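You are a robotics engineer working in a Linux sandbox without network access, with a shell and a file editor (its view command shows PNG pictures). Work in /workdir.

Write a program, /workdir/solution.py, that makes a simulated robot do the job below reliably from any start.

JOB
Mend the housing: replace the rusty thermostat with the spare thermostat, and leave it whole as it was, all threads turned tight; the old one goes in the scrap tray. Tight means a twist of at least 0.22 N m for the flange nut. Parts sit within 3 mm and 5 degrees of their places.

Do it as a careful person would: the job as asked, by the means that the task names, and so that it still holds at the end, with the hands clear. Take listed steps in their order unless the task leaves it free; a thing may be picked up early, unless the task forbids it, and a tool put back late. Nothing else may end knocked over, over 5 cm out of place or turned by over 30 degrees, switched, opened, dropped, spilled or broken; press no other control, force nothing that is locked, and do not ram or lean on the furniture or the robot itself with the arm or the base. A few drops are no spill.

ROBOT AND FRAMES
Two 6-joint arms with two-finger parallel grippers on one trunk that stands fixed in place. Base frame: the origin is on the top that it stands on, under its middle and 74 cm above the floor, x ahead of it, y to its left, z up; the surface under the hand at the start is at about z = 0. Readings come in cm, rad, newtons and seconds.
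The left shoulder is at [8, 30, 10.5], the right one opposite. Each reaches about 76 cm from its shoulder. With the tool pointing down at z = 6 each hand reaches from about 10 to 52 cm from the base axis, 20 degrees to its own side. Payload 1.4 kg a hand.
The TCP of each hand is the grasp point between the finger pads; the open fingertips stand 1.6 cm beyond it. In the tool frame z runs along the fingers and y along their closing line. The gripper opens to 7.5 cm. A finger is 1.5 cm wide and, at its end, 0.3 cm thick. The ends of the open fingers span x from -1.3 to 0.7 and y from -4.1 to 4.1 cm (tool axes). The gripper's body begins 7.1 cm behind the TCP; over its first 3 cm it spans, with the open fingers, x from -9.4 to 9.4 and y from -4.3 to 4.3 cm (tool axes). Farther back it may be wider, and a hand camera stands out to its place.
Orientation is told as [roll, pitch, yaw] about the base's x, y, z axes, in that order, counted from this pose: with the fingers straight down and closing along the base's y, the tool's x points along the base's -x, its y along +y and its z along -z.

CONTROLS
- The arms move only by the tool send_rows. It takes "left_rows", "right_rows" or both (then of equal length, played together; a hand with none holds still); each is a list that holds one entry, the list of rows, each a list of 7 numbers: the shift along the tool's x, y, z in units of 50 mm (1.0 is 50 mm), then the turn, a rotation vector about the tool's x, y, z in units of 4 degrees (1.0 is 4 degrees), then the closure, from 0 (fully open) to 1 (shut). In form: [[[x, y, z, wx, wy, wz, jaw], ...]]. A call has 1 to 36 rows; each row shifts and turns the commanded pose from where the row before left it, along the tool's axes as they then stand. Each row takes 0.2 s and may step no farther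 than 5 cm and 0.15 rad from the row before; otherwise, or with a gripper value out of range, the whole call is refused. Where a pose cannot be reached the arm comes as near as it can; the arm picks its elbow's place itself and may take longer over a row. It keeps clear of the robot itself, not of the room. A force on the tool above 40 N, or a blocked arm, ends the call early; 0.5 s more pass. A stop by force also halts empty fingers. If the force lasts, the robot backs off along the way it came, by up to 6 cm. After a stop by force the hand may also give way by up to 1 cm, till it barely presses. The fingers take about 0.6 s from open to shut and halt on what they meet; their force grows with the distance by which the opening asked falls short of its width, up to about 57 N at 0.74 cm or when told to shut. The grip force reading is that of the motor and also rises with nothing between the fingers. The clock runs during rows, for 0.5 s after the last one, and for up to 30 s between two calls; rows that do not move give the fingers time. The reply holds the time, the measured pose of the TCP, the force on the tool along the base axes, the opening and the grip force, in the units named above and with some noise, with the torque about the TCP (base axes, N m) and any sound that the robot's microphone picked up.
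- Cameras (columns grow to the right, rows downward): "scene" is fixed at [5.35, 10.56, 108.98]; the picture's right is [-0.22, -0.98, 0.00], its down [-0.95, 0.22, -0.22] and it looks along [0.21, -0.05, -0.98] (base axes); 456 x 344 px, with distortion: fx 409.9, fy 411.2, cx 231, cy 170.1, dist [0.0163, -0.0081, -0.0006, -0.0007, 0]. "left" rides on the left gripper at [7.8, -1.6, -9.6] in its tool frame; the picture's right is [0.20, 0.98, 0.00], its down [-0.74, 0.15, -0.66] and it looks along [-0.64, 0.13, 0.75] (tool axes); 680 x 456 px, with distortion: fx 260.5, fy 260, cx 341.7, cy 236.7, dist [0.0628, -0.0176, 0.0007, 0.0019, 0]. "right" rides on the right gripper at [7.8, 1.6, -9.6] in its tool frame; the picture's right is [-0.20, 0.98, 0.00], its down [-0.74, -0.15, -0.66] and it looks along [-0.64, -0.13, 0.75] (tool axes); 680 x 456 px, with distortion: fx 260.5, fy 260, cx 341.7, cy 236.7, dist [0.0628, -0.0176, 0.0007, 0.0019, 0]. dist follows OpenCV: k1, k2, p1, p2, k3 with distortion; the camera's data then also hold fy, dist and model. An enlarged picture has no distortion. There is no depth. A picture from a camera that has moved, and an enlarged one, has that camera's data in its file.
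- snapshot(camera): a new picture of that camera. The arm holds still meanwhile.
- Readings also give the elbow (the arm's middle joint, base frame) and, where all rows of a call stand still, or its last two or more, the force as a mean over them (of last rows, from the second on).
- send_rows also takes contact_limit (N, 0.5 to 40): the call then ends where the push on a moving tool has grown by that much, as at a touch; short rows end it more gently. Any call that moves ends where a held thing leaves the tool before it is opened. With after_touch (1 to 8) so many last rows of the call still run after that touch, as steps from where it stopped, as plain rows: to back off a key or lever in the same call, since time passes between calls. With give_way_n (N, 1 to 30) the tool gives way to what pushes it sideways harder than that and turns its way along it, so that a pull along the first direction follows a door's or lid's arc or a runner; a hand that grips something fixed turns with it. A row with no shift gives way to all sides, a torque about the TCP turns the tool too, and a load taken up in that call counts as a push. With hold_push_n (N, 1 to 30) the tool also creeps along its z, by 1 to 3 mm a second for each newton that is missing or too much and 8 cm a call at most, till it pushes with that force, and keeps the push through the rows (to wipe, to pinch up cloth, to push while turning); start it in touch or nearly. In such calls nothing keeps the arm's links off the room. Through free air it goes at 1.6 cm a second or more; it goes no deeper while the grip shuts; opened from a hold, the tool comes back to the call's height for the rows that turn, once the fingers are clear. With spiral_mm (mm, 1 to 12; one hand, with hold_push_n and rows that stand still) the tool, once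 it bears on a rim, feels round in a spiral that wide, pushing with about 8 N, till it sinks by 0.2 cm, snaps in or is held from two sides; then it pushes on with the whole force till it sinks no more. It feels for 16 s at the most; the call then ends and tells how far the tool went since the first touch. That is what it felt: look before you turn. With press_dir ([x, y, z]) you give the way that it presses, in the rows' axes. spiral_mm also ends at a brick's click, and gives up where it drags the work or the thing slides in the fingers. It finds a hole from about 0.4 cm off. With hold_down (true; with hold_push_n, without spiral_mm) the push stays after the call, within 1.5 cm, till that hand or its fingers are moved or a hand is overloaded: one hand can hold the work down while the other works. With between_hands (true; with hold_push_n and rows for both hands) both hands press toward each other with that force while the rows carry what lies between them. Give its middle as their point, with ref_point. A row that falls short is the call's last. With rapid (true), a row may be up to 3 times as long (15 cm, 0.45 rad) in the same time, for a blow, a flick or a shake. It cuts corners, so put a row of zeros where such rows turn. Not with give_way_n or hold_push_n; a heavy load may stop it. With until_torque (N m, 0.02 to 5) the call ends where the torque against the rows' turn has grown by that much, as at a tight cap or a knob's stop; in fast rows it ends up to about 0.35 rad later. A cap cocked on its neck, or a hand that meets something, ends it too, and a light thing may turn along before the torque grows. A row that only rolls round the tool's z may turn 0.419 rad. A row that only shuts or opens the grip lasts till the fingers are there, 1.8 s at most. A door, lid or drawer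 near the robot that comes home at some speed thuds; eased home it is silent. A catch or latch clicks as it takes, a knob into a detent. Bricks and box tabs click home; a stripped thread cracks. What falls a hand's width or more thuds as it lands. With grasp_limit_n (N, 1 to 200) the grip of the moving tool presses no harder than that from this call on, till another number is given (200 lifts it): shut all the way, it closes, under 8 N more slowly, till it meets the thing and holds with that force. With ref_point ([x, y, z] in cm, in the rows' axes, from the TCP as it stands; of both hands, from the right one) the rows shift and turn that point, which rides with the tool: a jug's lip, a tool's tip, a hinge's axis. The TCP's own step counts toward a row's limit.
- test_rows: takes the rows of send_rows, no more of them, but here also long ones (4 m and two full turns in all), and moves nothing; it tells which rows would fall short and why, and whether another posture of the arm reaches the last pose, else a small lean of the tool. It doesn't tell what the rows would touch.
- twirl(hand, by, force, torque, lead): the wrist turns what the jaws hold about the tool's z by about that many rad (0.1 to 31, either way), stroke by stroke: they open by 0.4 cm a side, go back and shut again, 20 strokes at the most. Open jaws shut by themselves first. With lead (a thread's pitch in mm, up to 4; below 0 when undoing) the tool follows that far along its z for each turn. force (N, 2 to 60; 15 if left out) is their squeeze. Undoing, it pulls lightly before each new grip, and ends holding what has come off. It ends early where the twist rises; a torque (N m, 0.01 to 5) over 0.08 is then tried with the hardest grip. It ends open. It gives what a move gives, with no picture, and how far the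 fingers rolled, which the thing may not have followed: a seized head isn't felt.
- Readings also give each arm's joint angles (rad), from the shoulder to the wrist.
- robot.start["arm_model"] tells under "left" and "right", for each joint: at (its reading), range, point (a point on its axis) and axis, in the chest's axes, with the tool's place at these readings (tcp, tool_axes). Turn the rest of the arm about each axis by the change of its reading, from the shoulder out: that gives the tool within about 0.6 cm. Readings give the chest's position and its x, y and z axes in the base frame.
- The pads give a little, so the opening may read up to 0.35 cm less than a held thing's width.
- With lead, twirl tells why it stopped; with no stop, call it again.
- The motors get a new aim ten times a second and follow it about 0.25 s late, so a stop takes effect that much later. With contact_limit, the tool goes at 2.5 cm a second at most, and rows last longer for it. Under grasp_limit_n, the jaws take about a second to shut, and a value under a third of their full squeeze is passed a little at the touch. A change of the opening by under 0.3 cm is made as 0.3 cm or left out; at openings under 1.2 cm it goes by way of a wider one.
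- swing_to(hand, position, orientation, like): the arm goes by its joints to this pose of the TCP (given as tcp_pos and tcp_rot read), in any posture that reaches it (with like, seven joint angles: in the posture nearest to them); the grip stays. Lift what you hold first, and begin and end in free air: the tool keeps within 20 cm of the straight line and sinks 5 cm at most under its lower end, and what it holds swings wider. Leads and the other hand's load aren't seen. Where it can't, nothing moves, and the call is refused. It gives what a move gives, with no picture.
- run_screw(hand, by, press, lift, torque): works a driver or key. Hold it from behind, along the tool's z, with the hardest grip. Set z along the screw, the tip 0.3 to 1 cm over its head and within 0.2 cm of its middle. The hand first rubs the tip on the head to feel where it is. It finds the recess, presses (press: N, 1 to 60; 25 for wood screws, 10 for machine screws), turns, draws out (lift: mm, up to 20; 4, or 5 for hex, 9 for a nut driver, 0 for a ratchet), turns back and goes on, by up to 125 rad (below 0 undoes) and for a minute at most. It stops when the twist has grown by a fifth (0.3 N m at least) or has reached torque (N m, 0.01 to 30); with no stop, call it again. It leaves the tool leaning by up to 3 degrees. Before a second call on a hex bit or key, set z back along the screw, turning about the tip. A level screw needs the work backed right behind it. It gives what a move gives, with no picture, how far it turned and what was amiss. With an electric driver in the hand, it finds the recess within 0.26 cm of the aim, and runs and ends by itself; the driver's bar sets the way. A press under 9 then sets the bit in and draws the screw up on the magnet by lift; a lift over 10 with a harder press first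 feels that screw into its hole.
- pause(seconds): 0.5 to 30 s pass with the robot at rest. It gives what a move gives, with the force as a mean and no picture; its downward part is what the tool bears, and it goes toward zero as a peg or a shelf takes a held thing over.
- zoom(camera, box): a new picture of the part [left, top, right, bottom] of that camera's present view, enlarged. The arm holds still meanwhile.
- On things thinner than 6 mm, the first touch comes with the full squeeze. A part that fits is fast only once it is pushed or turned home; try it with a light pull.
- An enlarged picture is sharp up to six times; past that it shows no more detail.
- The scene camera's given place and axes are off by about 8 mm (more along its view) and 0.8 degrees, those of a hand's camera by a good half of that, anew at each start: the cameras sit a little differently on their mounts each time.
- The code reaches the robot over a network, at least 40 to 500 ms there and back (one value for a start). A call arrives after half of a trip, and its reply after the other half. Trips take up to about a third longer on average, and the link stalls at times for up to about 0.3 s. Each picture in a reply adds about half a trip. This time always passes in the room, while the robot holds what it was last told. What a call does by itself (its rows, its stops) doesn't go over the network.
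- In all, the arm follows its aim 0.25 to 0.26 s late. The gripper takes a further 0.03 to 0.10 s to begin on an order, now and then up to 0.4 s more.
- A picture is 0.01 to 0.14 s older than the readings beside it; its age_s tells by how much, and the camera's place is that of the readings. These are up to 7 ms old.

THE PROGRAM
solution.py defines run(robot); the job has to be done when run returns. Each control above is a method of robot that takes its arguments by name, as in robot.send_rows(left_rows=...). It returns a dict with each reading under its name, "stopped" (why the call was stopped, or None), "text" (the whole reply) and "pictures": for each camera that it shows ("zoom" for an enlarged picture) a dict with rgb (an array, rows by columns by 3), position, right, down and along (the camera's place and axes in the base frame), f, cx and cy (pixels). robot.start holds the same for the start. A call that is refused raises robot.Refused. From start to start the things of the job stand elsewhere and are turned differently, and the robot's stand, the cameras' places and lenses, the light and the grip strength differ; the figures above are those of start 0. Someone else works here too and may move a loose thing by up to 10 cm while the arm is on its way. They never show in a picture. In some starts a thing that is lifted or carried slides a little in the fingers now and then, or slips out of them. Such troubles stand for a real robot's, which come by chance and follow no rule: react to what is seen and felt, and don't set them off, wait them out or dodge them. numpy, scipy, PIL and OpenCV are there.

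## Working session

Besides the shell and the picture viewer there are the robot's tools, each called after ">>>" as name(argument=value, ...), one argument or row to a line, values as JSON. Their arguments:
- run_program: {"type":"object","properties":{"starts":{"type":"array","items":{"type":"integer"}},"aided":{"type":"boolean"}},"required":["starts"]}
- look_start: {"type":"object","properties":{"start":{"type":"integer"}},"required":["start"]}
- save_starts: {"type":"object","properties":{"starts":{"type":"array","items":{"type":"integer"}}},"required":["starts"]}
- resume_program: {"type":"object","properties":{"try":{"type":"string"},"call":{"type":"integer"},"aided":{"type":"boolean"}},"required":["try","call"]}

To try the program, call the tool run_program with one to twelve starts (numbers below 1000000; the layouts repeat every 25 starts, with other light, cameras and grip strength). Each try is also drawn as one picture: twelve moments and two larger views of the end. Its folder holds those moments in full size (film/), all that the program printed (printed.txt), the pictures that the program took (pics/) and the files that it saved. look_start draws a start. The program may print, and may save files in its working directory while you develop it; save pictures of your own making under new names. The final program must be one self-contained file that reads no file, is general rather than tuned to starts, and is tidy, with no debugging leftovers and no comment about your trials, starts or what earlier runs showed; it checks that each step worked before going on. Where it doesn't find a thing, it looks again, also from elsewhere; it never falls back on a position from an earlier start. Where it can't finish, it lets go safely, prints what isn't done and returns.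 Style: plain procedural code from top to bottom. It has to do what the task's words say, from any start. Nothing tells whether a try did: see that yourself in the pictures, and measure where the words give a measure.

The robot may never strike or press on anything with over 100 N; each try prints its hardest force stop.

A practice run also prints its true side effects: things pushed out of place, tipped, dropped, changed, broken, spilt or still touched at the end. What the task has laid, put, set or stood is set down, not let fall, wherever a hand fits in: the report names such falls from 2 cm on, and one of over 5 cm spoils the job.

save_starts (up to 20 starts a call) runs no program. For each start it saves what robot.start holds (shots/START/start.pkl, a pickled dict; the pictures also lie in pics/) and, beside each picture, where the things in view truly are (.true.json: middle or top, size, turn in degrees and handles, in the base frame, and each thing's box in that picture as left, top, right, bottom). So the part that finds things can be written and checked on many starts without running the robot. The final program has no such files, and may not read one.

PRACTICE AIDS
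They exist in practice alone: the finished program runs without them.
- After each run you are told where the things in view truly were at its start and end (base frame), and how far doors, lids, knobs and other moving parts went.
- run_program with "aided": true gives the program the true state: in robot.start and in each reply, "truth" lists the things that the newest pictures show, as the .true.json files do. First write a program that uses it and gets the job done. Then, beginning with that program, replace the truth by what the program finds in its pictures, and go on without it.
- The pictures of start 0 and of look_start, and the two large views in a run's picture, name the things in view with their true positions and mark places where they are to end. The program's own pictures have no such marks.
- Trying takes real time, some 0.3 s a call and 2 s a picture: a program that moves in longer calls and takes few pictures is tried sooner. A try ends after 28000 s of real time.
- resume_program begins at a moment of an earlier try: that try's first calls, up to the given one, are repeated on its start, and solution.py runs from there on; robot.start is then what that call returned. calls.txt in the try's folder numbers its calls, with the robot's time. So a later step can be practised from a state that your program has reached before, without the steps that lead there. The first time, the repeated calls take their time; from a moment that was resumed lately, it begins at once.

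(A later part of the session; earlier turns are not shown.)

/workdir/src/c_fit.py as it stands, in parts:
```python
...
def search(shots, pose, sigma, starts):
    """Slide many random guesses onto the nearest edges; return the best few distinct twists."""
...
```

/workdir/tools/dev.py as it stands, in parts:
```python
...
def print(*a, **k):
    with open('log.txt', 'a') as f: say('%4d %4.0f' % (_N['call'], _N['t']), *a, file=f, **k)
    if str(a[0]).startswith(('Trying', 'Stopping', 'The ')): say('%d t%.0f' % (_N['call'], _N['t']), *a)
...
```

>>> run_program(
  starts=[125,126,127,128,129,130,131,132,133,134,135,136],
)

```text
start 125: the program ran to its end; ended at 2278 s after 1282 calls; force stops 0; side effects: none; picture: runs/025_start125/film.png
truly, at the start (base frame, cm): spare thermostat middle [15.3, -3.8, 2.5], turned 83.0 degrees; green gasket middle [34.0, -11.0, 6.8], turned -90.0 degrees; outlet elbow middle [35.1, -11.0, 10.9], turned -90.0 degrees; flange nut middle [34.0, -6.7, 8.2], turned -90.0 degrees; flange nut middle [34.0, -15.3, 8.2], turned -90.0 degrees; scrap top [26.8, 20.5, 0.4], turned -83.0 degrees; gasket rest middle [26.0, -31.0, 0.6], turned -90.0 degrees; scrap tray middle [26.8, 20.5, 1.1], turned -83.0 degrees; bench spanner middle [41.5, 13.3, 1.4], turned -112.0 degrees; spanner rest middle [41.5, 13.3, 0.6], turned -112.0 degrees; leaflet middle [62.8, -19.5, 13.3], turned -100.0 degrees; thermostat holder middle [29.0, 7.0, 1.7], turned -90.0 degrees
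truly, at the end (base frame, cm): green gasket middle [34.1, -11.0, 6.8], turned -90.0 degrees; outlet elbow middle [35.1, -11.0, 10.9], turned -91.0 degrees; flange nut middle [34.0, -15.3, 8.2], turned -62.0 degrees; rusty thermostat middle [24.2, 20.7, 2.9], turned -44.0 degrees; scrap top [23.9, 20.6, 0.4], turned -85.0 degrees; gasket rest middle [26.0, -31.0, 0.6], turned -90.0 degrees; scrap tray middle [23.9, 20.6, 1.1], turned -85.0 degrees; bench spanner middle [41.5, 13.3, 1.4], turned -112.0 degrees; spanner rest middle [41.5, 13.3, 0.6], turned -112.0 degrees; thermostat holder middle [29.0, 7.0, 1.7], turned -90.0 degrees; leaflet middle [62.8, -19.5, 13.3], turned -100.0 degrees
515 t946 Trying again: the old thermostat didn't stay where it was put
539 t989 Trying again: the left hand was stopped: stopped in row 2 (left hand): the held thing left the tool; the commanded pose is now the measured one
1280 t2273 The thermostat is replaced and both nuts are tight.

start 126: the program ran to its end; ended at 1907 s after 1159 calls; force stops 0; side effects: none; picture: runs/025_start126/film.png
truly, at the start (base frame, cm): spare thermostat middle [21.2, -9.1, 2.5], turned -1.0 degrees; green gasket middle [34.0, -11.0, 6.8], turned -90.0 degrees; outlet elbow middle [35.1, -11.0, 10.9], turned -90.0 degrees; flange nut middle [34.0, -15.3, 8.2], turned -90.0 degrees; scrap top [26.3, 20.5, 0.4], turned -112.0 degrees; gasket rest middle [26.0, -31.0, 0.6], turned -90.0 degrees; scrap tray middle [26.3, 20.5, 1.1], turned -112.0 degrees; bench spanner middle [43.7, 11.4, 1.4], turned -112.0 degrees; spanner rest middle [43.7, 11.4, 0.6], turned -112.0 degrees; thermostat holder middle [29.0, 7.0, 1.7], turned -90.0 degrees; leaflet middle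 [66.6, -16.8, 13.3], turned -98.0 degrees
truly, at the end (base frame, cm): green gasket middle [33.9, -11.0, 6.8], turned -90.0 degrees; outlet elbow middle [35.1, -11.0, 10.9], turned -90.0 degrees; flange nut middle [34.0, -15.3, 8.2], turned -58.0 degrees; rusty thermostat middle [25.4, 18.4, 2.9], turned -52.0 degrees; scrap top [26.3, 20.5, 0.4], turned -112.0 degrees; gasket rest middle [26.0, -31.0, 0.6], turned -90.0 degrees; scrap tray middle [26.3, 20.5, 1.1], turned -112.0 degrees; thermostat holder middle [29.0, 7.0, 1.7], turned -90.0 degrees; bench spanner middle [43.7, 11.4, 1.4], turned -112.0 degrees; spanner rest middle [43.7, 11.4, 0.6], turned -112.0 degrees; leaflet middle [66.6, -16.8, 13.3], turned -98.0 degrees
1157 t1903 The thermostat is replaced and both nuts are tight.

start 127: the program ran to its end; ended at 1766 s after 1165 calls; force stops 0; side effects: none; picture: runs/025_start127/film.png
truly, at the start (base frame, cm): spare thermostat middle [31.8, -0.8, 2.5], turned -5.0 degrees; green gasket middle [34.0, -11.0, 6.8], turned -90.0 degrees; outlet elbow middle [35.1, -11.0, 10.9], turned -90.0 degrees; flange nut middle [34.0, -15.3, 8.2], turned -90.0 degrees; scrap top [27.9, 21.6, 0.4], turned -123.0 degrees; scrap tray middle [27.9, 21.6, 1.1], turned -123.0 degrees; spanner rest middle [40.9, 14.2, 0.6], turned -78.0 degrees; bench spanner middle [40.9, 14.2, 1.4], turned -78.0 degrees; leaflet middle [62.0, -18.9, 13.3], turned -79.0 degrees; thermostat holder middle [29.0, 7.0, 1.7], turned -90.0 degrees
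truly, at the end (base frame, cm): green gasket middle [33.9, -11.0, 6.8], turned -90.0 degrees; outlet elbow middle [35.1, -11.0, 10.9], turned -91.0 degrees; flange nut middle [34.0, -15.3, 8.2], turned -57.0 degrees; rusty thermostat middle [27.9, 21.9, 2.9], turned -123.0 degrees; scrap top [27.9, 21.6, 0.4], turned -123.0 degrees; gasket rest middle [26.0, -31.0, 0.6], turned -90.0 degrees; scrap tray middle [27.9, 21.6, 1.1], turned -123.0 degrees; spanner rest middle [40.9, 14.2, 0.6], turned -78.0 degrees; bench spanner middle [40.9, 14.2, 1.4], turned -78.0 degrees; thermostat holder middle [29.0, 7.0, 1.7], turned -90.0 degrees; leaflet middle [62.0, -18.9, 13.3], turned -79.0 degrees
459 t715 Trying again: the fingers don't get round the gasket
1163 t1763 The thermostat is replaced and both nuts are tight.

start 128: the program ran to its end; ended at 1772 s after 1162 calls; force stops 0; side effects: none; picture: runs/025_start128/film.png
truly, at the start (base frame, cm): spare thermostat middle [14.8, -3.4, 2.5], turned 93.0 degrees; green gasket middle [34.0, -16.0, 6.8], turned -90.0 degrees; outlet elbow middle [35.1, -16.0, 10.9], turned -90.0 degrees; flange nut middle [34.0, -11.7, 8.2], turned -90.0 degrees; flange nut middle [34.0, -20.3, 8.2], turned -90.0 degrees; scrap top [27.6, 22.2, 0.4], turned -72.0 degrees; scrap tray middle [27.6, 22.2, 1.1], turned -72.0 degrees; gasket rest middle [26.0, -36.0, 0.6], turned -90.0 degrees; bench spanner middle [49.9, -5.1, 1.4], turned -74.0 degrees; spanner rest middle [49.9, -5.1, 0.6], turned -74.0 degrees; thermostat holder middle [29.0, 2.0, 1.7], turned -90.0 degrees; leaflet middle [68.6, -8.9, 13.3], turned -87.0 degrees
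truly, at the end (base frame, cm): green gasket middle [34.0, -16.0, 6.8], turned -90.0 degrees; outlet elbow middle [35.1, -16.0, 10.9], turned -91.0 degrees; flange nut middle [34.0, -11.7, 8.2], turned 37.0 degrees; flange nut middle [34.0, -20.3, 8.2], turned -62.0 degrees; rusty thermostat middle [27.7, 22.7, 2.9], turned -111.0 degrees; scrap top [27.6, 22.2, 0.4], turned -72.0 degrees; gasket rest middle [26.0, -36.0, 0.6], turned -90.0 degrees; scrap tray middle [27.6, 22.2, 1.1], turned -72.0 degrees; thermostat holder middle [29.0, 2.0, 1.7], turned -90.0 degrees; bench spanner middle [49.9, -5.1, 1.4], turned -74.0 degrees; spanner rest middle [49.9, -5.1, 0.6], turned -74.0 degrees
1160 t1768 The thermostat is replaced and both nuts are tight.

start 129: the program ran to its end; ended at 1757 s after 1195 calls; force stops 0; side effects: none; picture: runs/025_start129/film.png
truly, at the start (base frame, cm): spare thermostat middle [23.5, -13.2, 2.5], turned -68.0 degrees; green gasket middle [34.0, -16.0, 6.8], turned -90.0 degrees; outlet elbow middle [35.1, -16.0, 10.9], turned -90.0 degrees; flange nut middle [34.0, -11.7, 8.2], turned -90.0 degrees; flange nut middle [34.0, -20.3, 8.2], turned -90.0 degrees; scrap top [29.7, 17.6, 0.4], turned -75.0 degrees; scrap tray middle [29.7, 17.6, 1.1], turned -75.0 degrees; gasket rest middle [26.0, -36.0, 0.6], turned -90.0 degrees; spanner rest middle [41.6, 13.0, 0.6], turned -84.0 degrees; bench spanner middle [41.6, 13.0, 1.4], turned -84.0 degrees; leaflet middle [64.8, -26.0, 13.3], turned -75.0 degrees; thermostat holder middle [29.0, 2.0, 1.7], turned -90.0 degrees
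truly, at the end (base frame, cm): green gasket middle [34.0, -16.1, 6.8], turned -90.0 degrees; outlet elbow middle [35.1, -15.9, 10.9], turned -90.0 degrees; flange nut middle [34.0, -11.7, 8.2], turned 37.0 degrees; flange nut middle [34.0, -20.3, 8.2], turned -65.0 degrees; rusty thermostat middle [30.2, 15.7, 2.9], turned 125.0 degrees; scrap top [29.7, 17.6, 0.4], turned -75.0 degrees; gasket rest middle [26.0, -36.0, 0.6], turned -90.0 degrees; scrap tray middle [29.7, 17.6, 1.1], turned -75.0 degrees; spanner rest middle [41.6, 13.0, 0.6], turned -84.0 degrees; bench spanner middle [41.6, 13.0, 1.4], turned -84.0 degrees; thermostat holder middle [29.0, 2.0, 1.7], turned -90.0 degrees; leaflet middle [64.8, -26.0, 13.3], turned -75.0 degrees
1193 t1754 The thermostat is replaced and both nuts are tight.

start 130: the program ran to its end; ended at 2359 s after 1374 calls; force stops 0; side effects: none; picture: runs/025_start130/film.png
truly, at the start (base frame, cm): spare thermostat middle [18.9, -8.2, 2.5], turned 164.0 degrees; green gasket middle [34.0, -11.0, 6.8], turned -90.0 degrees; outlet elbow middle [35.1, -11.0, 10.9], turned -90.0 degrees; flange nut middle [34.0, -6.7, 8.2], turned -90.0 degrees; flange nut middle [34.0, -15.3, 8.2], turned -90.0 degrees; scrap top [27.3, 21.3, 0.4], turned -89.0 degrees; gasket rest middle [26.0, -31.0, 0.6], turned -90.0 degrees; scrap tray middle [27.3, 21.3, 1.1], turned -89.0 degrees; spanner rest middle [41.8, 9.4, 0.6], turned -62.0 degrees; bench spanner middle [41.8, 9.4, 1.4], turned -62.0 degrees; thermostat holder middle [29.0, 7.0, 1.7], turned -90.0 degrees; leaflet middle [64.1, -6.0, 13.3], turned -102.0 degrees
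truly, at the end (base frame, cm): green gasket middle [34.0, -11.0, 6.8], turned -90.0 degrees; outlet elbow middle [35.0, -10.9, 10.9], turned -90.0 degrees; flange nut middle [34.0, -6.7, 8.2], turned 31.0 degrees; flange nut middle [34.0, -15.3, 8.2], turned -56.0 degrees; rusty thermostat middle [27.5, 19.7, 2.9], turned -169.0 degrees; gasket rest middle [26.0, -31.0, 0.6], turned -90.0 degrees; scrap tray middle [27.3, 21.3, 1.1], turned -89.0 degrees; thermostat holder middle [29.0, 7.0, 1.7], turned -90.0 degrees; spanner rest middle [41.8, 9.4, 0.6], turned -62.0 degrees; bench spanner middle [41.8, 9.4, 1.4], turned -62.0 degrees
1166 t2073 Trying again: the left nut isn't on its stud
1224 t2150 Trying again: the left nut isn't on its stud
1272 t2212 Trying again: the left nut isn't on its stud
1372 t2355 The thermostat is replaced and both nuts are tight.

start 131: the program ran to its end; ended at 2084 s after 1360 calls; force stops 0; side effects: none; picture: runs/025_start131/film.png
truly, at the start (base frame, cm): spare thermostat middle [19.7, -11.9, 2.5], turned -60.0 degrees; green gasket middle [34.0, -11.0, 6.8], turned -90.0 degrees; outlet elbow middle [35.1, -11.0, 10.9], turned -90.0 degrees; scrap top [29.9, 27.0, 0.4], turned -119.0 degrees; scrap tray middle [29.9, 27.0, 1.1], turned -119.0 degrees; gasket rest middle [26.0, -31.0, 0.6], turned -90.0 degrees; spanner rest middle [42.7, 8.6, 0.6], turned -93.0 degrees; bench spanner middle [42.7, 8.6, 1.4], turned -93.0 degrees; leaflet middle [61.1, -16.3, 13.3], turned -78.0 degrees; thermostat holder middle [29.0, 7.0, 1.7], turned -90.0 degrees
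truly, at the end (base frame, cm): green gasket middle [34.0, -10.9, 6.8], turned -90.0 degrees; outlet elbow middle [35.0, -11.0, 10.9], turned -90.0 degrees; flange nut middle [34.0, -15.3, 8.2], turned 2.0 degrees; rusty thermostat middle [30.5, 26.9, 2.9], turned -20.0 degrees; scrap top [29.9, 27.0, 0.4], turned -119.0 degrees; gasket rest middle [26.0, -31.0, 0.6], turned -90.0 degrees; scrap tray middle [29.9, 27.0, 1.1], turned -119.0 degrees; thermostat holder middle [29.0, 7.0, 1.7], turned -90.0 degrees; spanner rest middle [42.7, 8.6, 0.6], turned -93.0 degrees; bench spanner middle [42.7, 8.6, 1.4], turned -93.0 degrees; leaflet middle [61.1, -16.3, 13.3], turned -78.0 degrees
396 t674 Trying again: the fingers don't have the left nut
1358 t2080 The thermostat is replaced and both nuts are tight.

start 132: the program ran to its end; ended at 1841 s after 1196 calls; force stops 0; side effects: none; picture: runs/025_start132/film.png
truly, at the start (base frame, cm): spare thermostat middle [14.6, 2.5, 2.5], turned -112.0 degrees; green gasket middle [29.0, -11.0, 6.8], turned -90.0 degrees; outlet elbow middle [30.1, -11.0, 10.9], turned -90.0 degrees; flange nut middle [29.0, -6.7, 8.2], turned -90.0 degrees; flange nut middle [29.0, -15.3, 8.2], turned -90.0 degrees; scrap top [25.4, 23.4, 0.4], turned -96.0 degrees; bench spanner middle [36.9, 16.6, 1.4], turned -99.0 degrees; spanner rest middle [36.9, 16.6, 0.6], turned -99.0 degrees; scrap tray middle [25.4, 23.4, 1.1], turned -96.0 degrees; gasket rest middle [21.0, -31.0, 0.6], turned -90.0 degrees; leaflet middle [54.9, -9.1, 13.3], turned -94.0 degrees; thermostat holder middle [24.0, 7.0, 1.7], turned -90.0 degrees
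truly, at the end (base frame, cm): green gasket middle [29.1, -10.9, 6.8], turned -90.0 degrees; outlet elbow middle [30.1, -10.9, 10.9], turned -91.0 degrees; flange nut middle [29.0, -6.7, 8.2], turned 39.0 degrees; flange nut middle [29.0, -15.3, 8.2], turned -55.0 degrees; rusty thermostat middle [25.7, 23.2, 2.9], turned -57.0 degrees; scrap top [25.4, 23.4, 0.4], turned -96.0 degrees; gasket rest middle [21.0, -31.0, 0.6], turned -90.0 degrees; scrap tray middle [25.4, 23.4, 1.1], turned -96.0 degrees; bench spanner middle [36.9, 16.6, 1.4], turned -99.0 degrees; spanner rest middle [36.9, 16.6, 0.6], turned -99.0 degrees; thermostat holder middle [24.0, 7.0, 1.7], turned -90.0 degrees; leaflet middle [54.9, -9.1, 13.3], turned -94.0 degrees
1194 t1838 The thermostat is replaced and both nuts are tight.

start 133: the program ran to its end; ended at 1925 s after 1209 calls; force stops 0; side effects: none; picture: runs/025_start133/film.png
truly, at the start (base frame, cm): spare thermostat middle [20.8, -4.8, 2.5], turned -92.0 degrees; green gasket middle [34.0, -11.0, 6.8], turned -90.0 degrees; outlet elbow middle [35.1, -11.0, 10.9], turned -90.0 degrees; flange nut middle [34.0, -6.7, 8.2], turned -90.0 degrees; flange nut middle [34.0, -15.3, 8.2], turned -90.0 degrees; scrap top [28.0, 23.5, 0.4], turned -100.0 degrees; scrap tray middle [28.0, 23.5, 1.1], turned -100.0 degrees; gasket rest middle [26.0, -31.0, 0.6], turned -90.0 degrees; bench spanner middle [39.5, 14.8, 1.4], turned -99.0 degrees; spanner rest middle [39.5, 14.8, 0.6], turned -99.0 degrees; thermostat holder middle [29.0, 7.0, 1.7], turned -90.0 degrees; leaflet middle [61.6, -12.8, 13.3], turned -108.0 degrees
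truly, at the end (base frame, cm): green gasket middle [33.9, -11.0, 6.8], turned -90.0 degrees; outlet elbow middle [35.1, -10.9, 10.9], turned -90.0 degrees; flange nut middle [34.0, -6.7, 8.2], turned 39.0 degrees; flange nut middle [34.0, -15.3, 8.2], turned -54.0 degrees; rusty thermostat middle [28.9, 23.4, 2.9], turned -21.0 degrees; scrap top [28.0, 23.5, 0.4], turned -100.0 degrees; gasket rest middle [26.0, -31.0, 0.6], turned -90.0 degrees; scrap tray middle [28.0, 23.5, 1.1], turned -100.0 degrees; bench spanner middle [39.5, 14.8, 1.4], turned -99.0 degrees; spanner rest middle [39.5, 14.8, 0.6], turned -99.0 degrees; thermostat holder middle [29.0, 7.0, 1.7], turned -90.0 degrees; leaflet middle [61.6, -12.8, 13.3], turned -108.0 degrees
1207 t1921 The thermostat is replaced and both nuts are tight.

start 134: the program ran to its end; ended at 1827 s after 1151 calls; force stops 0; side effects: none; picture: runs/025_start134/film.png
truly, at the start (base frame, cm): spare thermostat middle [38.0, -3.6, 2.5], turned 50.0 degrees; green gasket middle [34.0, -21.0, 6.8], turned -90.0 degrees; outlet elbow middle [35.1, -21.0, 10.9], turned -90.0 degrees; flange nut middle [34.0, -16.7, 8.2], turned -90.0 degrees; flange nut middle [34.0, -25.3, 8.2], turned -90.0 degrees; scrap top [27.8, 16.6, 0.4], turned -119.0 degrees; scrap tray middle [27.8, 16.6, 1.1], turned -119.0 degrees; gasket rest middle [26.0, -41.0, 0.6], turned -90.0 degrees; leaflet middle [62.3, -30.2, 13.3], turned -106.0 degrees; spanner rest middle [47.9, 3.9, 0.6], turned -69.0 degrees; bench spanner middle [47.9, 3.9, 1.4], turned -69.0 degrees; thermostat holder middle [29.0, -3.0, 1.7], turned -90.0 degrees
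truly, at the end (base frame, cm): green gasket middle [34.0, -21.0, 6.8], turned -90.0 degrees; outlet elbow middle [35.0, -21.0, 10.9], turned -90.0 degrees; flange nut middle [34.0, -16.7, 8.2], turned -23.0 degrees; flange nut middle [34.0, -25.3, 8.2], turned -75.0 degrees; rusty thermostat middle [26.7, 14.8, 2.9], turned 1.0 degrees; scrap top [27.8, 16.6, 0.4], turned -119.0 degrees; gasket rest middle [26.0, -41.0, 0.6], turned -90.0 degrees; scrap tray middle [27.8, 16.6, 1.1], turned -119.0 degrees; leaflet middle [62.3, -30.2, 13.3], turned -106.0 degrees; thermostat holder middle [29.0, -3.0, 1.7], turned -90.0 degrees; spanner rest middle [47.9, 3.9, 0.6], turned -69.0 degrees; bench spanner middle [47.9, 3.9, 1.4], turned -69.0 degrees
377 t648 Trying again: the fingers don't have the left nut
1149 t1824 The thermostat is replaced and both nuts are tight.

start 135: the program ran to its end; ended at 1996 s after 1184 calls; force stops 0; side effects: none; picture: runs/025_start135/film.png
truly, at the start (base frame, cm): spare thermostat middle [35.4, -9.7, 2.5], turned -110.0 degrees; green gasket middle [34.0, -21.0, 6.8], turned -90.0 degrees; outlet elbow middle [35.1, -21.0, 10.9], turned -90.0 degrees; flange nut middle [34.0, -25.3, 8.2], turned -90.0 degrees; scrap top [14.7, 7.0, 0.4], turned -57.0 degrees; leaflet middle [55.0, -29.1, 13.3], turned -86.0 degrees; gasket rest middle [26.0, -41.0, 0.6], turned -90.0 degrees; spanner rest middle [44.4, 5.3, 0.6], turned -82.0 degrees; bench spanner middle [44.4, 5.3, 1.4], turned -82.0 degrees; thermostat holder middle [29.0, -3.0, 1.7], turned -90.0 degrees; scrap tray middle [14.7, 7.0, 1.1], turned -57.0 degrees
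truly, at the end (base frame, cm): green gasket middle [33.9, -21.0, 6.8], turned -90.0 degrees; outlet elbow middle [35.1, -21.0, 10.9], turned -90.0 degrees; flange nut middle [34.0, -16.7, 8.2], turned 36.0 degrees; flange nut middle [34.0, -25.3, 8.2], turned -75.0 degrees; rusty thermostat middle [14.7, 7.2, 2.9], turned -117.0 degrees; scrap top [14.7, 7.0, 0.4], turned -57.0 degrees; gasket rest middle [26.0, -41.0, 0.6], turned -90.0 degrees; leaflet middle [55.0, -29.1, 13.3], turned -86.0 degrees; scrap tray middle [14.7, 7.0, 1.1], turned -57.0 degrees; thermostat holder middle [29.0, -3.0, 1.7], turned -90.0 degrees; spanner rest middle [44.4, 5.3, 0.6], turned -82.0 degrees; bench spanner middle [44.4, 5.3, 1.4], turned -82.0 degrees
1182 t1992 The thermostat is replaced and both nuts are tight.

start 136: the program ran to its end; ended at 1104 s after 791 calls; force stops 0; side effects: none; picture: runs/025_start136/film.png
truly, at the start (base frame, cm): spare thermostat middle [18.6, -8.7, 2.5], turned -7.0 degrees; green gasket middle [34.0, -11.0, 6.8], turned -90.0 degrees; outlet elbow middle [35.1, -11.0, 10.9], turned -90.0 degrees; flange nut middle [34.0, -6.7, 8.2], turned -90.0 degrees; flange nut middle [34.0, -15.3, 8.2], turned -90.0 degrees; scrap top [29.4, 22.7, 0.4], turned -82.0 degrees; scrap tray middle [29.4, 22.7, 1.1], turned -82.0 degrees; gasket rest middle [26.0, -31.0, 0.6], turned -90.0 degrees; bench spanner middle [47.8, 15.1, 1.4], turned -109.0 degrees; spanner rest middle [47.8, 15.1, 0.6], turned -109.0 degrees; thermostat holder middle [29.0, 7.0, 1.7], turned -90.0 degrees; leaflet middle [67.6, -21.1, 13.3], turned -90.0 degrees
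truly, at the end (base frame, cm): green gasket middle [33.9, -11.0, 6.8], turned -90.0 degrees; outlet elbow middle [35.1, -10.9, 10.9], turned -90.0 degrees; flange nut middle [33.0, -24.5, 0.4], turned -26.0 degrees; rusty thermostat middle [29.5, 21.0, 2.9], turned -62.0 degrees; scrap top [29.4, 22.7, 0.4], turned -82.0 degrees; gasket rest middle [26.0, -31.0, 0.6], turned -90.0 degrees; scrap tray middle [29.4, 22.7, 1.1], turned -82.0 degrees; bench spanner middle [47.8, 15.1, 1.4], turned -109.0 degrees; spanner rest middle [47.8, 15.1, 0.6], turned -109.0 degrees; thermostat holder middle [29.0, 7.0, 1.7], turned -90.0 degrees; leaflet middle [67.6, -21.1, 13.3], turned -90.0 degrees
707 t1000 Trying again: the right hand was stopped: stopped in row 17 (right hand): the held thing left the tool; the commanded pose is now the measured one
789 t1098 Stopping: the left nut can't be found. Not done: fit and tighten the left nut; fit and tighten the right nut; check that the left nut is still tight; check that the right nut is still tight.
```

```bash
cd /workdir; mkdir -p keep && cat src/*.py > keep/v025.py; for s in 125 126 127 128 129 130 131 132 133 134 135; do echo "== $s"; grep -E "CHECK STEP refit|twist_at_rest|meas .* nut" runs/025_start$s/log.txt | python3 -c "
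import sys,re
L=sys.stdin.read().split('\n');out=[];last=None;pend=False
for l in L:
    if 'CHECK STEP' in l: out.append('\n  '+l.split('(')[1][1]+':');first=True
    elif not out: continue
    elif 'twist_at_rest' in l:
        m=re.search(r'twist_at_rest (\S+) .* yaw (\S+) .* w (\S+)',l);out.append('%.2f@%s/%s'%(float(m[1]),m[2],m[3]));pend=True
    elif 'meas' in l and (pend or first):
        m=re.search(r'm([\d.]+) .*-> \[(.*)\] yaw (\S+)',l);out.append('[nut %s z%s]'%(m[3],m[2].split()[2]));pend=first=False
print(' '.join(out)[1:])
"; done
```

```text
== 125
  l: [nut 40.2 z0.27] 0.26@74.2/1.18 0.26@72.7/1.18 0.29@71.1/1.18 0.29@69.8/1.2 0.29@68.5/1.2 0.32@67.0/1.2 0.35@65.5/1.2 [nut 69.2 z7.94] 
  r: [nut 2.3 z0.14] 0.30@-85.4/1.2 0.33@-87.2/1.2 0.32@-88.5/1.2 0.36@-89.9/1.2 [nut -88.1 z7.89] 
  l: [nut 69.3 z7.93] 0.28@66.1/1.2 0.32@64.6/1.2 0.32@63.2/1.23 0.36@61.8/1.23 [nut 65.6 z7.94] 
  r: [nut -88.0 z7.9] 0.28@-90.0/1.2 0.30@-91.2/1.2 0.34@-92.9/1.2 0.35@-93.8/1.2 [nut -91.5 z7.89]
== 126
  l: [nut 22.0 z0.27] 0.28@77.3/1.2 0.29@74.4/1.2 0.29@73.1/1.2 0.33@71.7/1.2 0.33@70.4/1.2 0.34@69.0/1.2 0.36@67.5/1.22 [nut 69.9 z7.89] 
  r: [nut 8.5 z0.14] 0.26@-76.7/1.2 0.27@-78.2/1.2 0.26@-79.5/1.2 0.30@-80.9/1.2 0.30@-82.6/1.2 0.31@-83.7/1.2 0.34@-85.2/1.2 0.34@-86.8/1.22 0.39@-88.3/1.22 [nut -85.6 z7.87] 
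  l: [nut 70.3 z7.9] 0.30@68.8/1.2 0.37@67.4/1.2 [nut 69.0 z7.9] 
  r: [nut -85.5 z7.86] 0.23@-86.3/1.2 0.31@-87.3/1.2 0.34@-88.3/1.2 0.36@-89.9/1.22 [nut -87.7 z7.85]
== 127
  l: [nut 20.8 z0.29] 0.28@74.9/1.21 0.29@72.0/1.21 0.31@70.7/1.21 0.30@69.3/1.21 0.35@68.0/1.21 [nut 70.9 z7.92] 
  r: [nut 5.9 z0.14] 0.24@-76.4/1.21 0.26@-80.4/1.21 0.31@-83.3/1.21 0.30@-84.7/1.21 0.33@-86.3/1.21 0.37@-87.8/1.23 [nut -84.3 z7.88] 
  l: [nut 71.1 z7.92] 0.30@68.4/1.21 0.31@66.9/1.21 0.33@65.6/1.21 0.35@64.4/1.23 [nut 68.2 z7.91] 
  r: [nut -84.1 z7.88] 0.30@-85.5/1.21 0.33@-87.1/1.21 0.30@-88.4/1.21 0.35@-89.8/1.21 [nut -86.8 z7.9]
== 128
  l: [nut 20.3 z0.26] 0.27@73.3/1.2 0.28@71.8/1.2 0.30@70.4/1.22 0.31@69.0/1.22 0.33@67.6/1.22 0.33@66.3/1.22 0.37@64.9/1.22 [nut 69.0 z7.91] 
  r: [nut 2.1 z0.19] 0.29@-84.9/1.2 0.32@-87.8/1.2 0.35@-90.7/1.22 [nut -88.3 z7.84] 
  l: [nut 69.8 z7.9] 0.31@66.9/1.22 0.32@65.5/1.22 0.34@64.2/1.22 [nut 67.5 z7.93] 
  r: [nut -88.0 z7.83] 0.28@-89.7/1.2 0.31@-90.8/1.22 0.33@-92.3/1.22 0.33@-93.7/1.22 0.36@-95.2/1.23 [nut -91.8 z7.83]
== 129
  l: [nut 20.0 z0.25] 0.26@75.4/1.19 0.30@71.3/1.19 0.33@70.0/1.19 0.33@68.4/1.22 0.33@67.1/1.22 0.36@65.6/1.22 [nut 68.7 z7.9] 
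  r: [nut -1.6 z0.18] 0.26@-88.2/1.19 0.28@-89.5/1.19 0.30@-91.0/1.19 0.32@-92.2/1.19 0.34@-93.7/1.22 [nut -91.8 z7.91] 
  l: [nut 68.8 z7.9] 0.29@67.2/1.19 0.32@66.0/1.22 0.35@64.7/1.22 [nut 66.9 z7.92] 
  r: [nut -91.7 z7.91] 0.29@-93.5/1.19 0.33@-95.0/1.22 0.31@-96.5/1.22 0.36@-97.8/1.22 [nut -94.9 z7.91]
== 130
  l: [nut 20.4 z0.4] 0.28@71.0/1.22 0.29@68.2/1.22 0.33@66.9/1.22 0.33@65.5/1.22 0.35@64.0/1.22 [nut 68.1 z7.92] 
  r: [nut 8.3 z0.08] 0.20@-71.6/1.2 0.25@-77.3/1.2 0.26@-78.6/1.2 0.27@-80.2/1.22 0.30@-81.6/1.22 0.30@-83.2/1.22 0.31@-84.2/1.22 0.35@-85.9/1.22 [nut -83.4 z7.84] 
  l: [nut 74.7 z7.97] 0.32@71.6/1.22 0.30@70.3/1.22 0.31@68.8/1.22 0.34@67.3/1.22 0.34@65.9/1.22 [nut 66.6 z7.97] 0.28@67.6/1.22 0.30@66.5/1.22 0.32@65.0/1.22 0.34@63.8/1.22 0.35@62.4/1.22 [nut 63.0 z7.96] 0.30@62.6/1.22 0.33@61.2/1.22 0.33@59.9/1.22 [nut 60.5 z7.97] 0.26@121.2/1.22 0.29@120.1/1.22 0.30@118.5/1.22 0.35@117.1/1.22 [nut 117.7 z7.97] 
  r: [nut -83.0 z7.81] 0.31@-85.9/1.22 0.29@-87.3/1.22 0.35@-88.9/1.22 [nut -85.8 z7.85]
== 131
  l: [nut 20.5 z0.3] 0.27@73.2/1.19 0.27@72.0/1.19 0.30@70.2/1.19 0.33@69.0/1.22 0.34@67.6/1.22 [nut 69.9 z7.87] 
  r: [nut 6.5 z0.13] 0.26@-81.6/1.19 0.27@-83.3/1.22 0.31@-85.7/1.22 0.31@-87.4/1.22 0.34@-88.7/1.22 0.34@-90.1/1.22 [nut -86.2 z7.84] 
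  l: [nut 70.0 z7.87] 0.26@68.4/1.19 0.32@67.2/1.19 0.33@65.8/1.22 0.34@64.4/1.22 [nut 67.1 z7.87] 
  r: [nut -86.1 z7.85] 0.32@-90.7/1.22 0.35@-92.1/1.22 [nut -88.2 z7.85]
== 132
  l: [nut 60.3 z0.23] 0.25@75.5/1.2 0.27@72.6/1.2 0.30@71.1/1.2 0.33@68.5/1.21 0.34@67.1/1.21 0.34@65.6/1.22 [nut 68.9 z7.91] 
  r: [nut 10.6 z0.13] 0.19@-72.4/1.19 0.28@-77.8/1.2 0.27@-79.1/1.2 0.29@-80.8/1.21 0.32@-82.2/1.21 0.34@-83.4/1.21 0.36@-84.6/1.22 [nut -82.0 z7.81] 
  l: [nut 93.8 z7.94] 0.26@75.4/1.2 0.29@74.0/1.2 0.30@72.6/1.21 0.31@71.2/1.21 0.33@69.7/1.21 0.31@68.5/1.21 0.33@67.0/1.22 0.35@65.6/1.22 [nut 69.4 z7.92] 
  r: [nut -81.8 z7.8] 0.28@-83.3/1.2 0.33@-84.5/1.21 0.33@-86.0/1.22 0.36@-87.4/1.22 [nut -84.4 z7.81]
== 133
  l: [nut 20.2 z0.29] 0.28@70.8/1.2 0.30@69.5/1.22 0.32@68.0/1.22 0.33@66.6/1.22 0.34@65.2/1.22 [nut 68.7 z7.89] 
  r: [nut 8.9 z0.15] 0.22@-74.9/1.2 0.27@-77.6/1.2 0.27@-78.9/1.2 0.27@-80.3/1.2 0.31@-81.8/1.2 0.31@-83.0/1.2 0.35@-84.7/1.22 [nut -82.4 z7.84] 
  l: [nut 70.6 z7.92] 0.26@68.6/1.2 0.36@65.9/1.22 [nut 69.0 z7.93] 
  r: [nut -82.3 z7.82] 0.29@-84.0/1.2 0.30@-85.3/1.22 0.34@-86.9/1.22 [nut -84.4 z7.81]
== 134
  l: [nut 40.4 z0.15] 0.27@72.5/1.21 0.30@70.8/1.21 0.31@69.7/1.21 0.31@68.3/1.21 0.32@67.0/1.25 0.35@65.5/1.25 [nut 70.3 z7.9] 
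  r: [nut -11.8 z0.17] 0.25@-98.4/1.21 0.25@-99.9/1.21 0.31@-101.2/1.21 0.33@-102.9/1.21 0.35@-105.3/1.25 [nut -101.4 z7.91] 
  l: [nut 70.4 z7.92] 0.29@67.0/1.21 0.30@66.0/1.21 0.33@64.5/1.21 0.35@62.9/1.25 [nut 67.6 z7.92] 
  r: [nut -101.2 z7.92] 0.30@-102.8/1.21 0.31@-104.1/1.21 0.34@-106.8/1.21 0.35@-108.4/1.21 [nut -104.8 z7.93]
== 135
  l: [nut 20.7 z0.26] 0.20@79.6/1.19 0.30@71.3/1.21 0.30@69.8/1.21 0.30@68.3/1.21 0.33@66.8/1.21 0.35@65.6/1.21 [nut 68.5 z7.92] 
  r: [nut -10.0 z0.11] 0.25@-97.2/1.21 0.28@-98.7/1.21 0.30@-100.1/1.21 0.29@-101.7/1.21 0.31@-102.9/1.21 0.35@-104.5/1.21 [nut -102.1 z7.92] 
  l: [nut 68.7 z7.88] 0.22@67.7/1.21 0.28@66.7/1.21 0.32@65.5/1.21 0.35@64.3/1.21 [nut 66.5 z7.91] 
  r: [nut -102.1 z7.93] 0.30@-103.3/1.21 0.31@-104.8/1.21 0.30@-106.1/1.21 0.37@-107.7/1.22 [nut -104.9 z7.93]
```

```bash
cd /workdir && wc -l src/*.py && ls runs | tail -15 && cat mk.sh
```

```text
  122 src/a_geo.py
   86 src/b_models.py
  191 src/c_fit.py
  391 src/d_arm.py
   93 src/e_see.py
  167 src/f_spot.py
  297 src/g_carry.py
  195 src/h_nut.py
  137 src/y_main.py
 1679 total
022_start119
023_start100
024_start19
025_start125
025_start126
025_start127
025_start128
025_start129
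025_start130
025_start131
025_start132
025_start133
025_start134
025_start135
025_start136
#!/bin/bash
cd /workdir; cat src/[a-y]_*.py tools/dev.py "$@" > solution.py; python3 -m py_compile solution.py
```

```bash
cd /workdir && cat src/a_geo.py src/b_models.py
```

```text
"""Replace the thermostat of a bolted housing with two arms and their hand cameras.

Lengths are in cm. Poses are 4 x 4 matrices. Things are found by fitting the edges of
simple solid models to pictures; the housing serves as the landmark from which the
true pose of each hand is measured.
"""
import cv2
import numpy as np
from scipy.spatial import ConvexHull
from scipy.spatial.transform import Rotation

inv = np.linalg.inv
norm = np.linalg.norm
EYE = np.eye(4)
UP = np.array([0., 0., 1.])
TOOL_DOWN = np.diag([-1., 1., -1.])


# ---------------------------------------------------------------- poses

def frame(place=(0, 0, 0), axes=None, yaw=0.):
    pose = np.eye(4)
    pose[:3, :3] = Rotation.from_euler('z', yaw, degrees=True).as_matrix() if axes is None else axes
    pose[:3, 3] = place
    return pose


def twist(x):
    return frame(x[:3], Rotation.from_rotvec(x[3:]).as_matrix())


def untwist(pose):
    return np.r_[pose[:3, 3], Rotation.from_matrix(pose[:3, :3]).as_rotvec()]


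def apply(pose, points):
    return np.asarray(points, float) @ pose[:3, :3].T + pose[:3, 3]


def spread(x, y, z, rx, ry, rz):
    """Standard deviations of a pose, given in cm and degrees."""
    return np.maximum(np.r_[x, y, z, np.radians([rx, ry, rz])], 1e-4)


def wrap(angle, period=360.):
    return (angle + period / 2) % period - period / 2


def heading(vector):
    return float(np.degrees(np.arctan2(vector[1], vector[0])))


def level(angle):
    """The level unit vector with this heading."""
    return np.array([np.cos(np.radians(angle)), np.sin(np.radians(angle)), 0.])


def yaw_of(pose):
    return heading(pose[:3, 0])


def tilt_of(pose):
    return float(np.degrees(np.arccos(np.clip(pose[2, 2], -1, 1))))


# ---------------------------------------------------------------- solids

def lathe(profile, x=0., y=0., sides=32, phase=0.):
    a = np.radians(phase) + np.arange(sides) * 2 * np.pi / sides
    return np.vstack([np.c_[x + r * np.cos(a), y + r * np.sin(a), np.full(sides, z)] for r, z in profile])


def prism(polygon, z0, z1):
    return np.array([[x, y, z] for z in (z0, z1) for x, y in polygon], float)


def block(x0, x1, y0, y1, z0, z1):
    return prism([(x0, y0), (x1, y0), (x1, y1), (x0, y1)], z0, z1)


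def hoop(x, z, lean, radius):
    """A circle round (x, 0, z) whose axis leans from z toward x."""
    axes = Rotation.from_euler('y', lean, degrees=True).as_matrix()
    return apply(frame((x, 0, z), axes), lathe([(radius, 0)], sides=24))


def solid(points, colour, show='all'):
    """A convex solid. show: 'all' edges, its 'outline' only, or 'none' (it only hides others)."""
    hull = ConvexHull(points)
    planes = hull.equations
    edges = np.array([[*np.delete(hull.simplices[i], k), i, j]
                      for i, others in enumerate(hull.neighbors) for k, j in enumerate(others)
                      if j > i and planes[i, :3] @ planes[j, :3] < 1 - 1e-6])
    faces = planes[edges[:, 2:]]
    middle = (points.max(0) + points.min(0)) / 2
    return dict(points=points, edges=edges[:, :2], faces=faces, colour=colour, show=show,
                sharp=((faces[:, 0, :3] * faces[:, 1, :3]).sum(1) < .88) & (show == 'all'),
                planes=np.unique(planes.round(6), axis=0), middle=middle,
                radius=norm(points - middle, axis=1).max() + .1)


def circle(radius, z, x=0., y=0., sides=32):
    """A round edge that hides nothing, such as the rim of a hole."""
    index = np.arange(sides)
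    return dict(points=lathe([(radius, z + .01)], x, y, sides), edges=np.c_[index, np.roll(index, 1)],
                faces=np.tile([0, 0, 1, -z], (sides, 2, 1)), sharp=np.ones(sides, bool),
                show='all', planes=None, colour=None)


def entry(body, origin, rays, grow=0.):
    """At which multiple of each ray it enters the solid; infinite where it misses."""
    depth = np.full(len(rays), np.inf)
    to = body['middle'] - origin
    near = np.flatnonzero(to @ to - (rays @ to) ** 2 / (rays * rays).sum(1) < body['radius'] ** 2)
    if len(near):
        normals = body['planes'][:, :3]
        slope = rays[near] @ normals.T
        slope[np.abs(slope) < 1e-9] = 1e-9
        t = -(normals @ origin + body['planes'][:, 3] - grow) / slope
        first, last = np.where(slope < 0, t, -np.inf).max(1), np.where(slope > 0, t, np.inf).min(1)
        depth[near] = np.where((first < last) & (last > 0), first, np.inf)
    return depth


# ---------------------------------------------------------------- the things of the job

STUD_Y = 4.3            # the two studs, either side of the housing's axis
DECK_Z = 6.6            # top of the housing
STUD_TOP = 8.9
GASKET_THICK = .3
FLANGE_THICK = .9
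NUT_SEAT = DECK_Z + GASKET_THICK + FLANGE_THICK
THERMOSTAT_SEAT = 3.47
REST_TOP = 1.2
TRAY_FLOOR = .4
CLUTTER_HEIGHT = 3.8    # the holder and the tools on the bench are lower
TIP = 1.6               # fingertips beyond the TCP


def flange(thick, colour):
    """The lozenge shape that gasket and elbow share."""
    bodies = [solid(lathe([(3.4, 0), (3.4, thick)]), colour)]
    for side in (1, -1):
        web = [(x * s, y * side) for x, y in ((2.27, 2.43), (1.06, 4.6)) for s in (1, -1)]
        bodies.append(solid(lathe([(1.25, 0), (1.25, thick)], 0, side * STUD_Y, 24), colour))
        bodies.append(solid(prism(web, 0, thick), colour))
    return bodies


def housing_model():
    bodies = [solid(block(-5.98, 5.98, -7.99, 7.99, 0, .76), 'blue'),
              solid(lathe([(3.4, .7), (3.4, DECK_Z)]), 'dark', 'outline'),
              solid(np.vstack([hoop(x, 3.2, 90, 1.3) for x in (3, 7.5)]), 'dark')]
    for x, y, phase in ((4.8, 6.8, 22), (4.8, -6.8, 56), (-4.8, 6.8, 4), (-4.8, -6.8, 38)):
        bodies.append(solid(lathe([(.73, .8), (.73, 1.28)], x, y, 6, phase), 'steel'))
    for side in (1, -1):
        ear = [(x * s, y * side) for x, y in ((2.27, 2.43), (.85, 5.0), (.01, 5.4)) for s in (1, -1)]
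        bodies.append(solid(prism(ear, .7, DECK_Z), 'dark', 'none'))
        bodies.append(solid(lathe([(.39, DECK_Z), (.39, 8.65), (.3, STUD_TOP)], 0, side * STUD_Y, 20), 'steel'))
    return bodies


def elbow_model():
    bodies = flange(FLANGE_THICK, 'steel')
    bodies.append(solid(lathe([(2.7, .8), (2.7, 2.6), (2.5, 3.3), (1.7, 4.0)]), 'steel'))
    path = [(0, 3.8, 0), (0, 4.07, 0), (.11, 4.59, 24), (.43, 5.02, 48), (.89, 5.29, 72.5), (5.09, 6.61, 72.5)]
    for a, b in zip(path, path[1:]):
        bodies.append(solid(np.vstack([hoop(*a, 1.5), hoop(*b, 1.5)]), 'steel', 'outline'))
    bodies.append(solid(np.vstack([hoop(4.71, 6.49, 72.5, 1.66), hoop(*path[-1], 1.66)]), 'steel'))
    return bodies


def thermostat_model(metal, boss):
    """It stands on its foot; the bridge that it is held by runs along x."""
    return [solid(lathe([(1.73, 3), (1.5, 3.29)]), boss, 'none'), circle(1.76, 3), circle(1.51, 3.29),
            solid(np.vstack([block(-2.07, 2.07, -.5, .5, 3.03, 3.04), block(-.91, .91, -.5, .5, 4.86, 4.87)]), metal),
            solid(lathe([(.31, 4.87), (.31, 4.97)], sides=16), boss, 'outline'),
            solid(lathe([(2.7, 2.85), (2.7, 3)]), metal, 'outline'),
            solid(lathe([(1.3, 0), (1.3, 3)]), metal, 'none'),
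            solid(lathe([(1.58, .61), (1.58, .76)]), metal, 'outline')]


def surface_points(model):
    """Points about half a centimetre apart on the edges of a model."""
    points = np.vstack([np.linspace(a, b, int(norm(b - a) / .5) + 2) for body in model
                        for a, b in body['points'][body['edges']]])
    return points[np.unique((points / .3).round(), axis=0, return_index=True)[1]]


def finger_model(width):
    tip = [(.7, 0, TIP), (.7, .266, TIP), (-.563, .2, TIP), (-.563, 0, TIP)]
    knee = [(.66, 0, -1.155), (.7, .744, -1.155), (-2.655, .5, -1.155), (-2.655, 0, -1.155)]
    root = [(.66, .3, -5.4), (.737, 2.475, -5.4), (-6.99, 2.116, -5.4), (-6.99, .407, -5.4)]
    return [solid((np.array(piece) + [0, width / 2 + .02, 0]) * [1, side, 1], 'dark', 'outline')
            for side in (1, -1) for piece in (tip + knee, knee + root)]


HOUSING = housing_model()
ELBOW = elbow_model()
GASKET = flange(GASKET_THICK, 'green') + [solid(block(-5.4, 5.4, -1.085, 1.085, 0, GASKET_THICK), 'green'),
                                          circle(2.4, GASKET_THICK)]
REST = [solid(block(-2.5, 2.5, y, y + 1, 0, REST_TOP), 'wood') for y in (-3.4, 2.4)]
REST += [solid(block(-.8, .8, -2.4, 2.4, 0, .3), 'wood')]
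TRAY = [solid(np.vstack([lathe([(.52, 0), (.6, 2.15)], x, y, 12) for x in (-5.89, 5.89) for y in (-4.4, 4.4)]),
              'red', 'outline')]
NUT = [solid(lathe([(.85, 0), (.85, .13)], sides=24), 'brass'),
       solid(lathe([(.752, .1), (.752, .78)], sides=6), 'brass')]
PALM = [solid(block(-9.4, 1.2, -7, 7, -9, TIP - 6.9), 'dark', 'none')]
```

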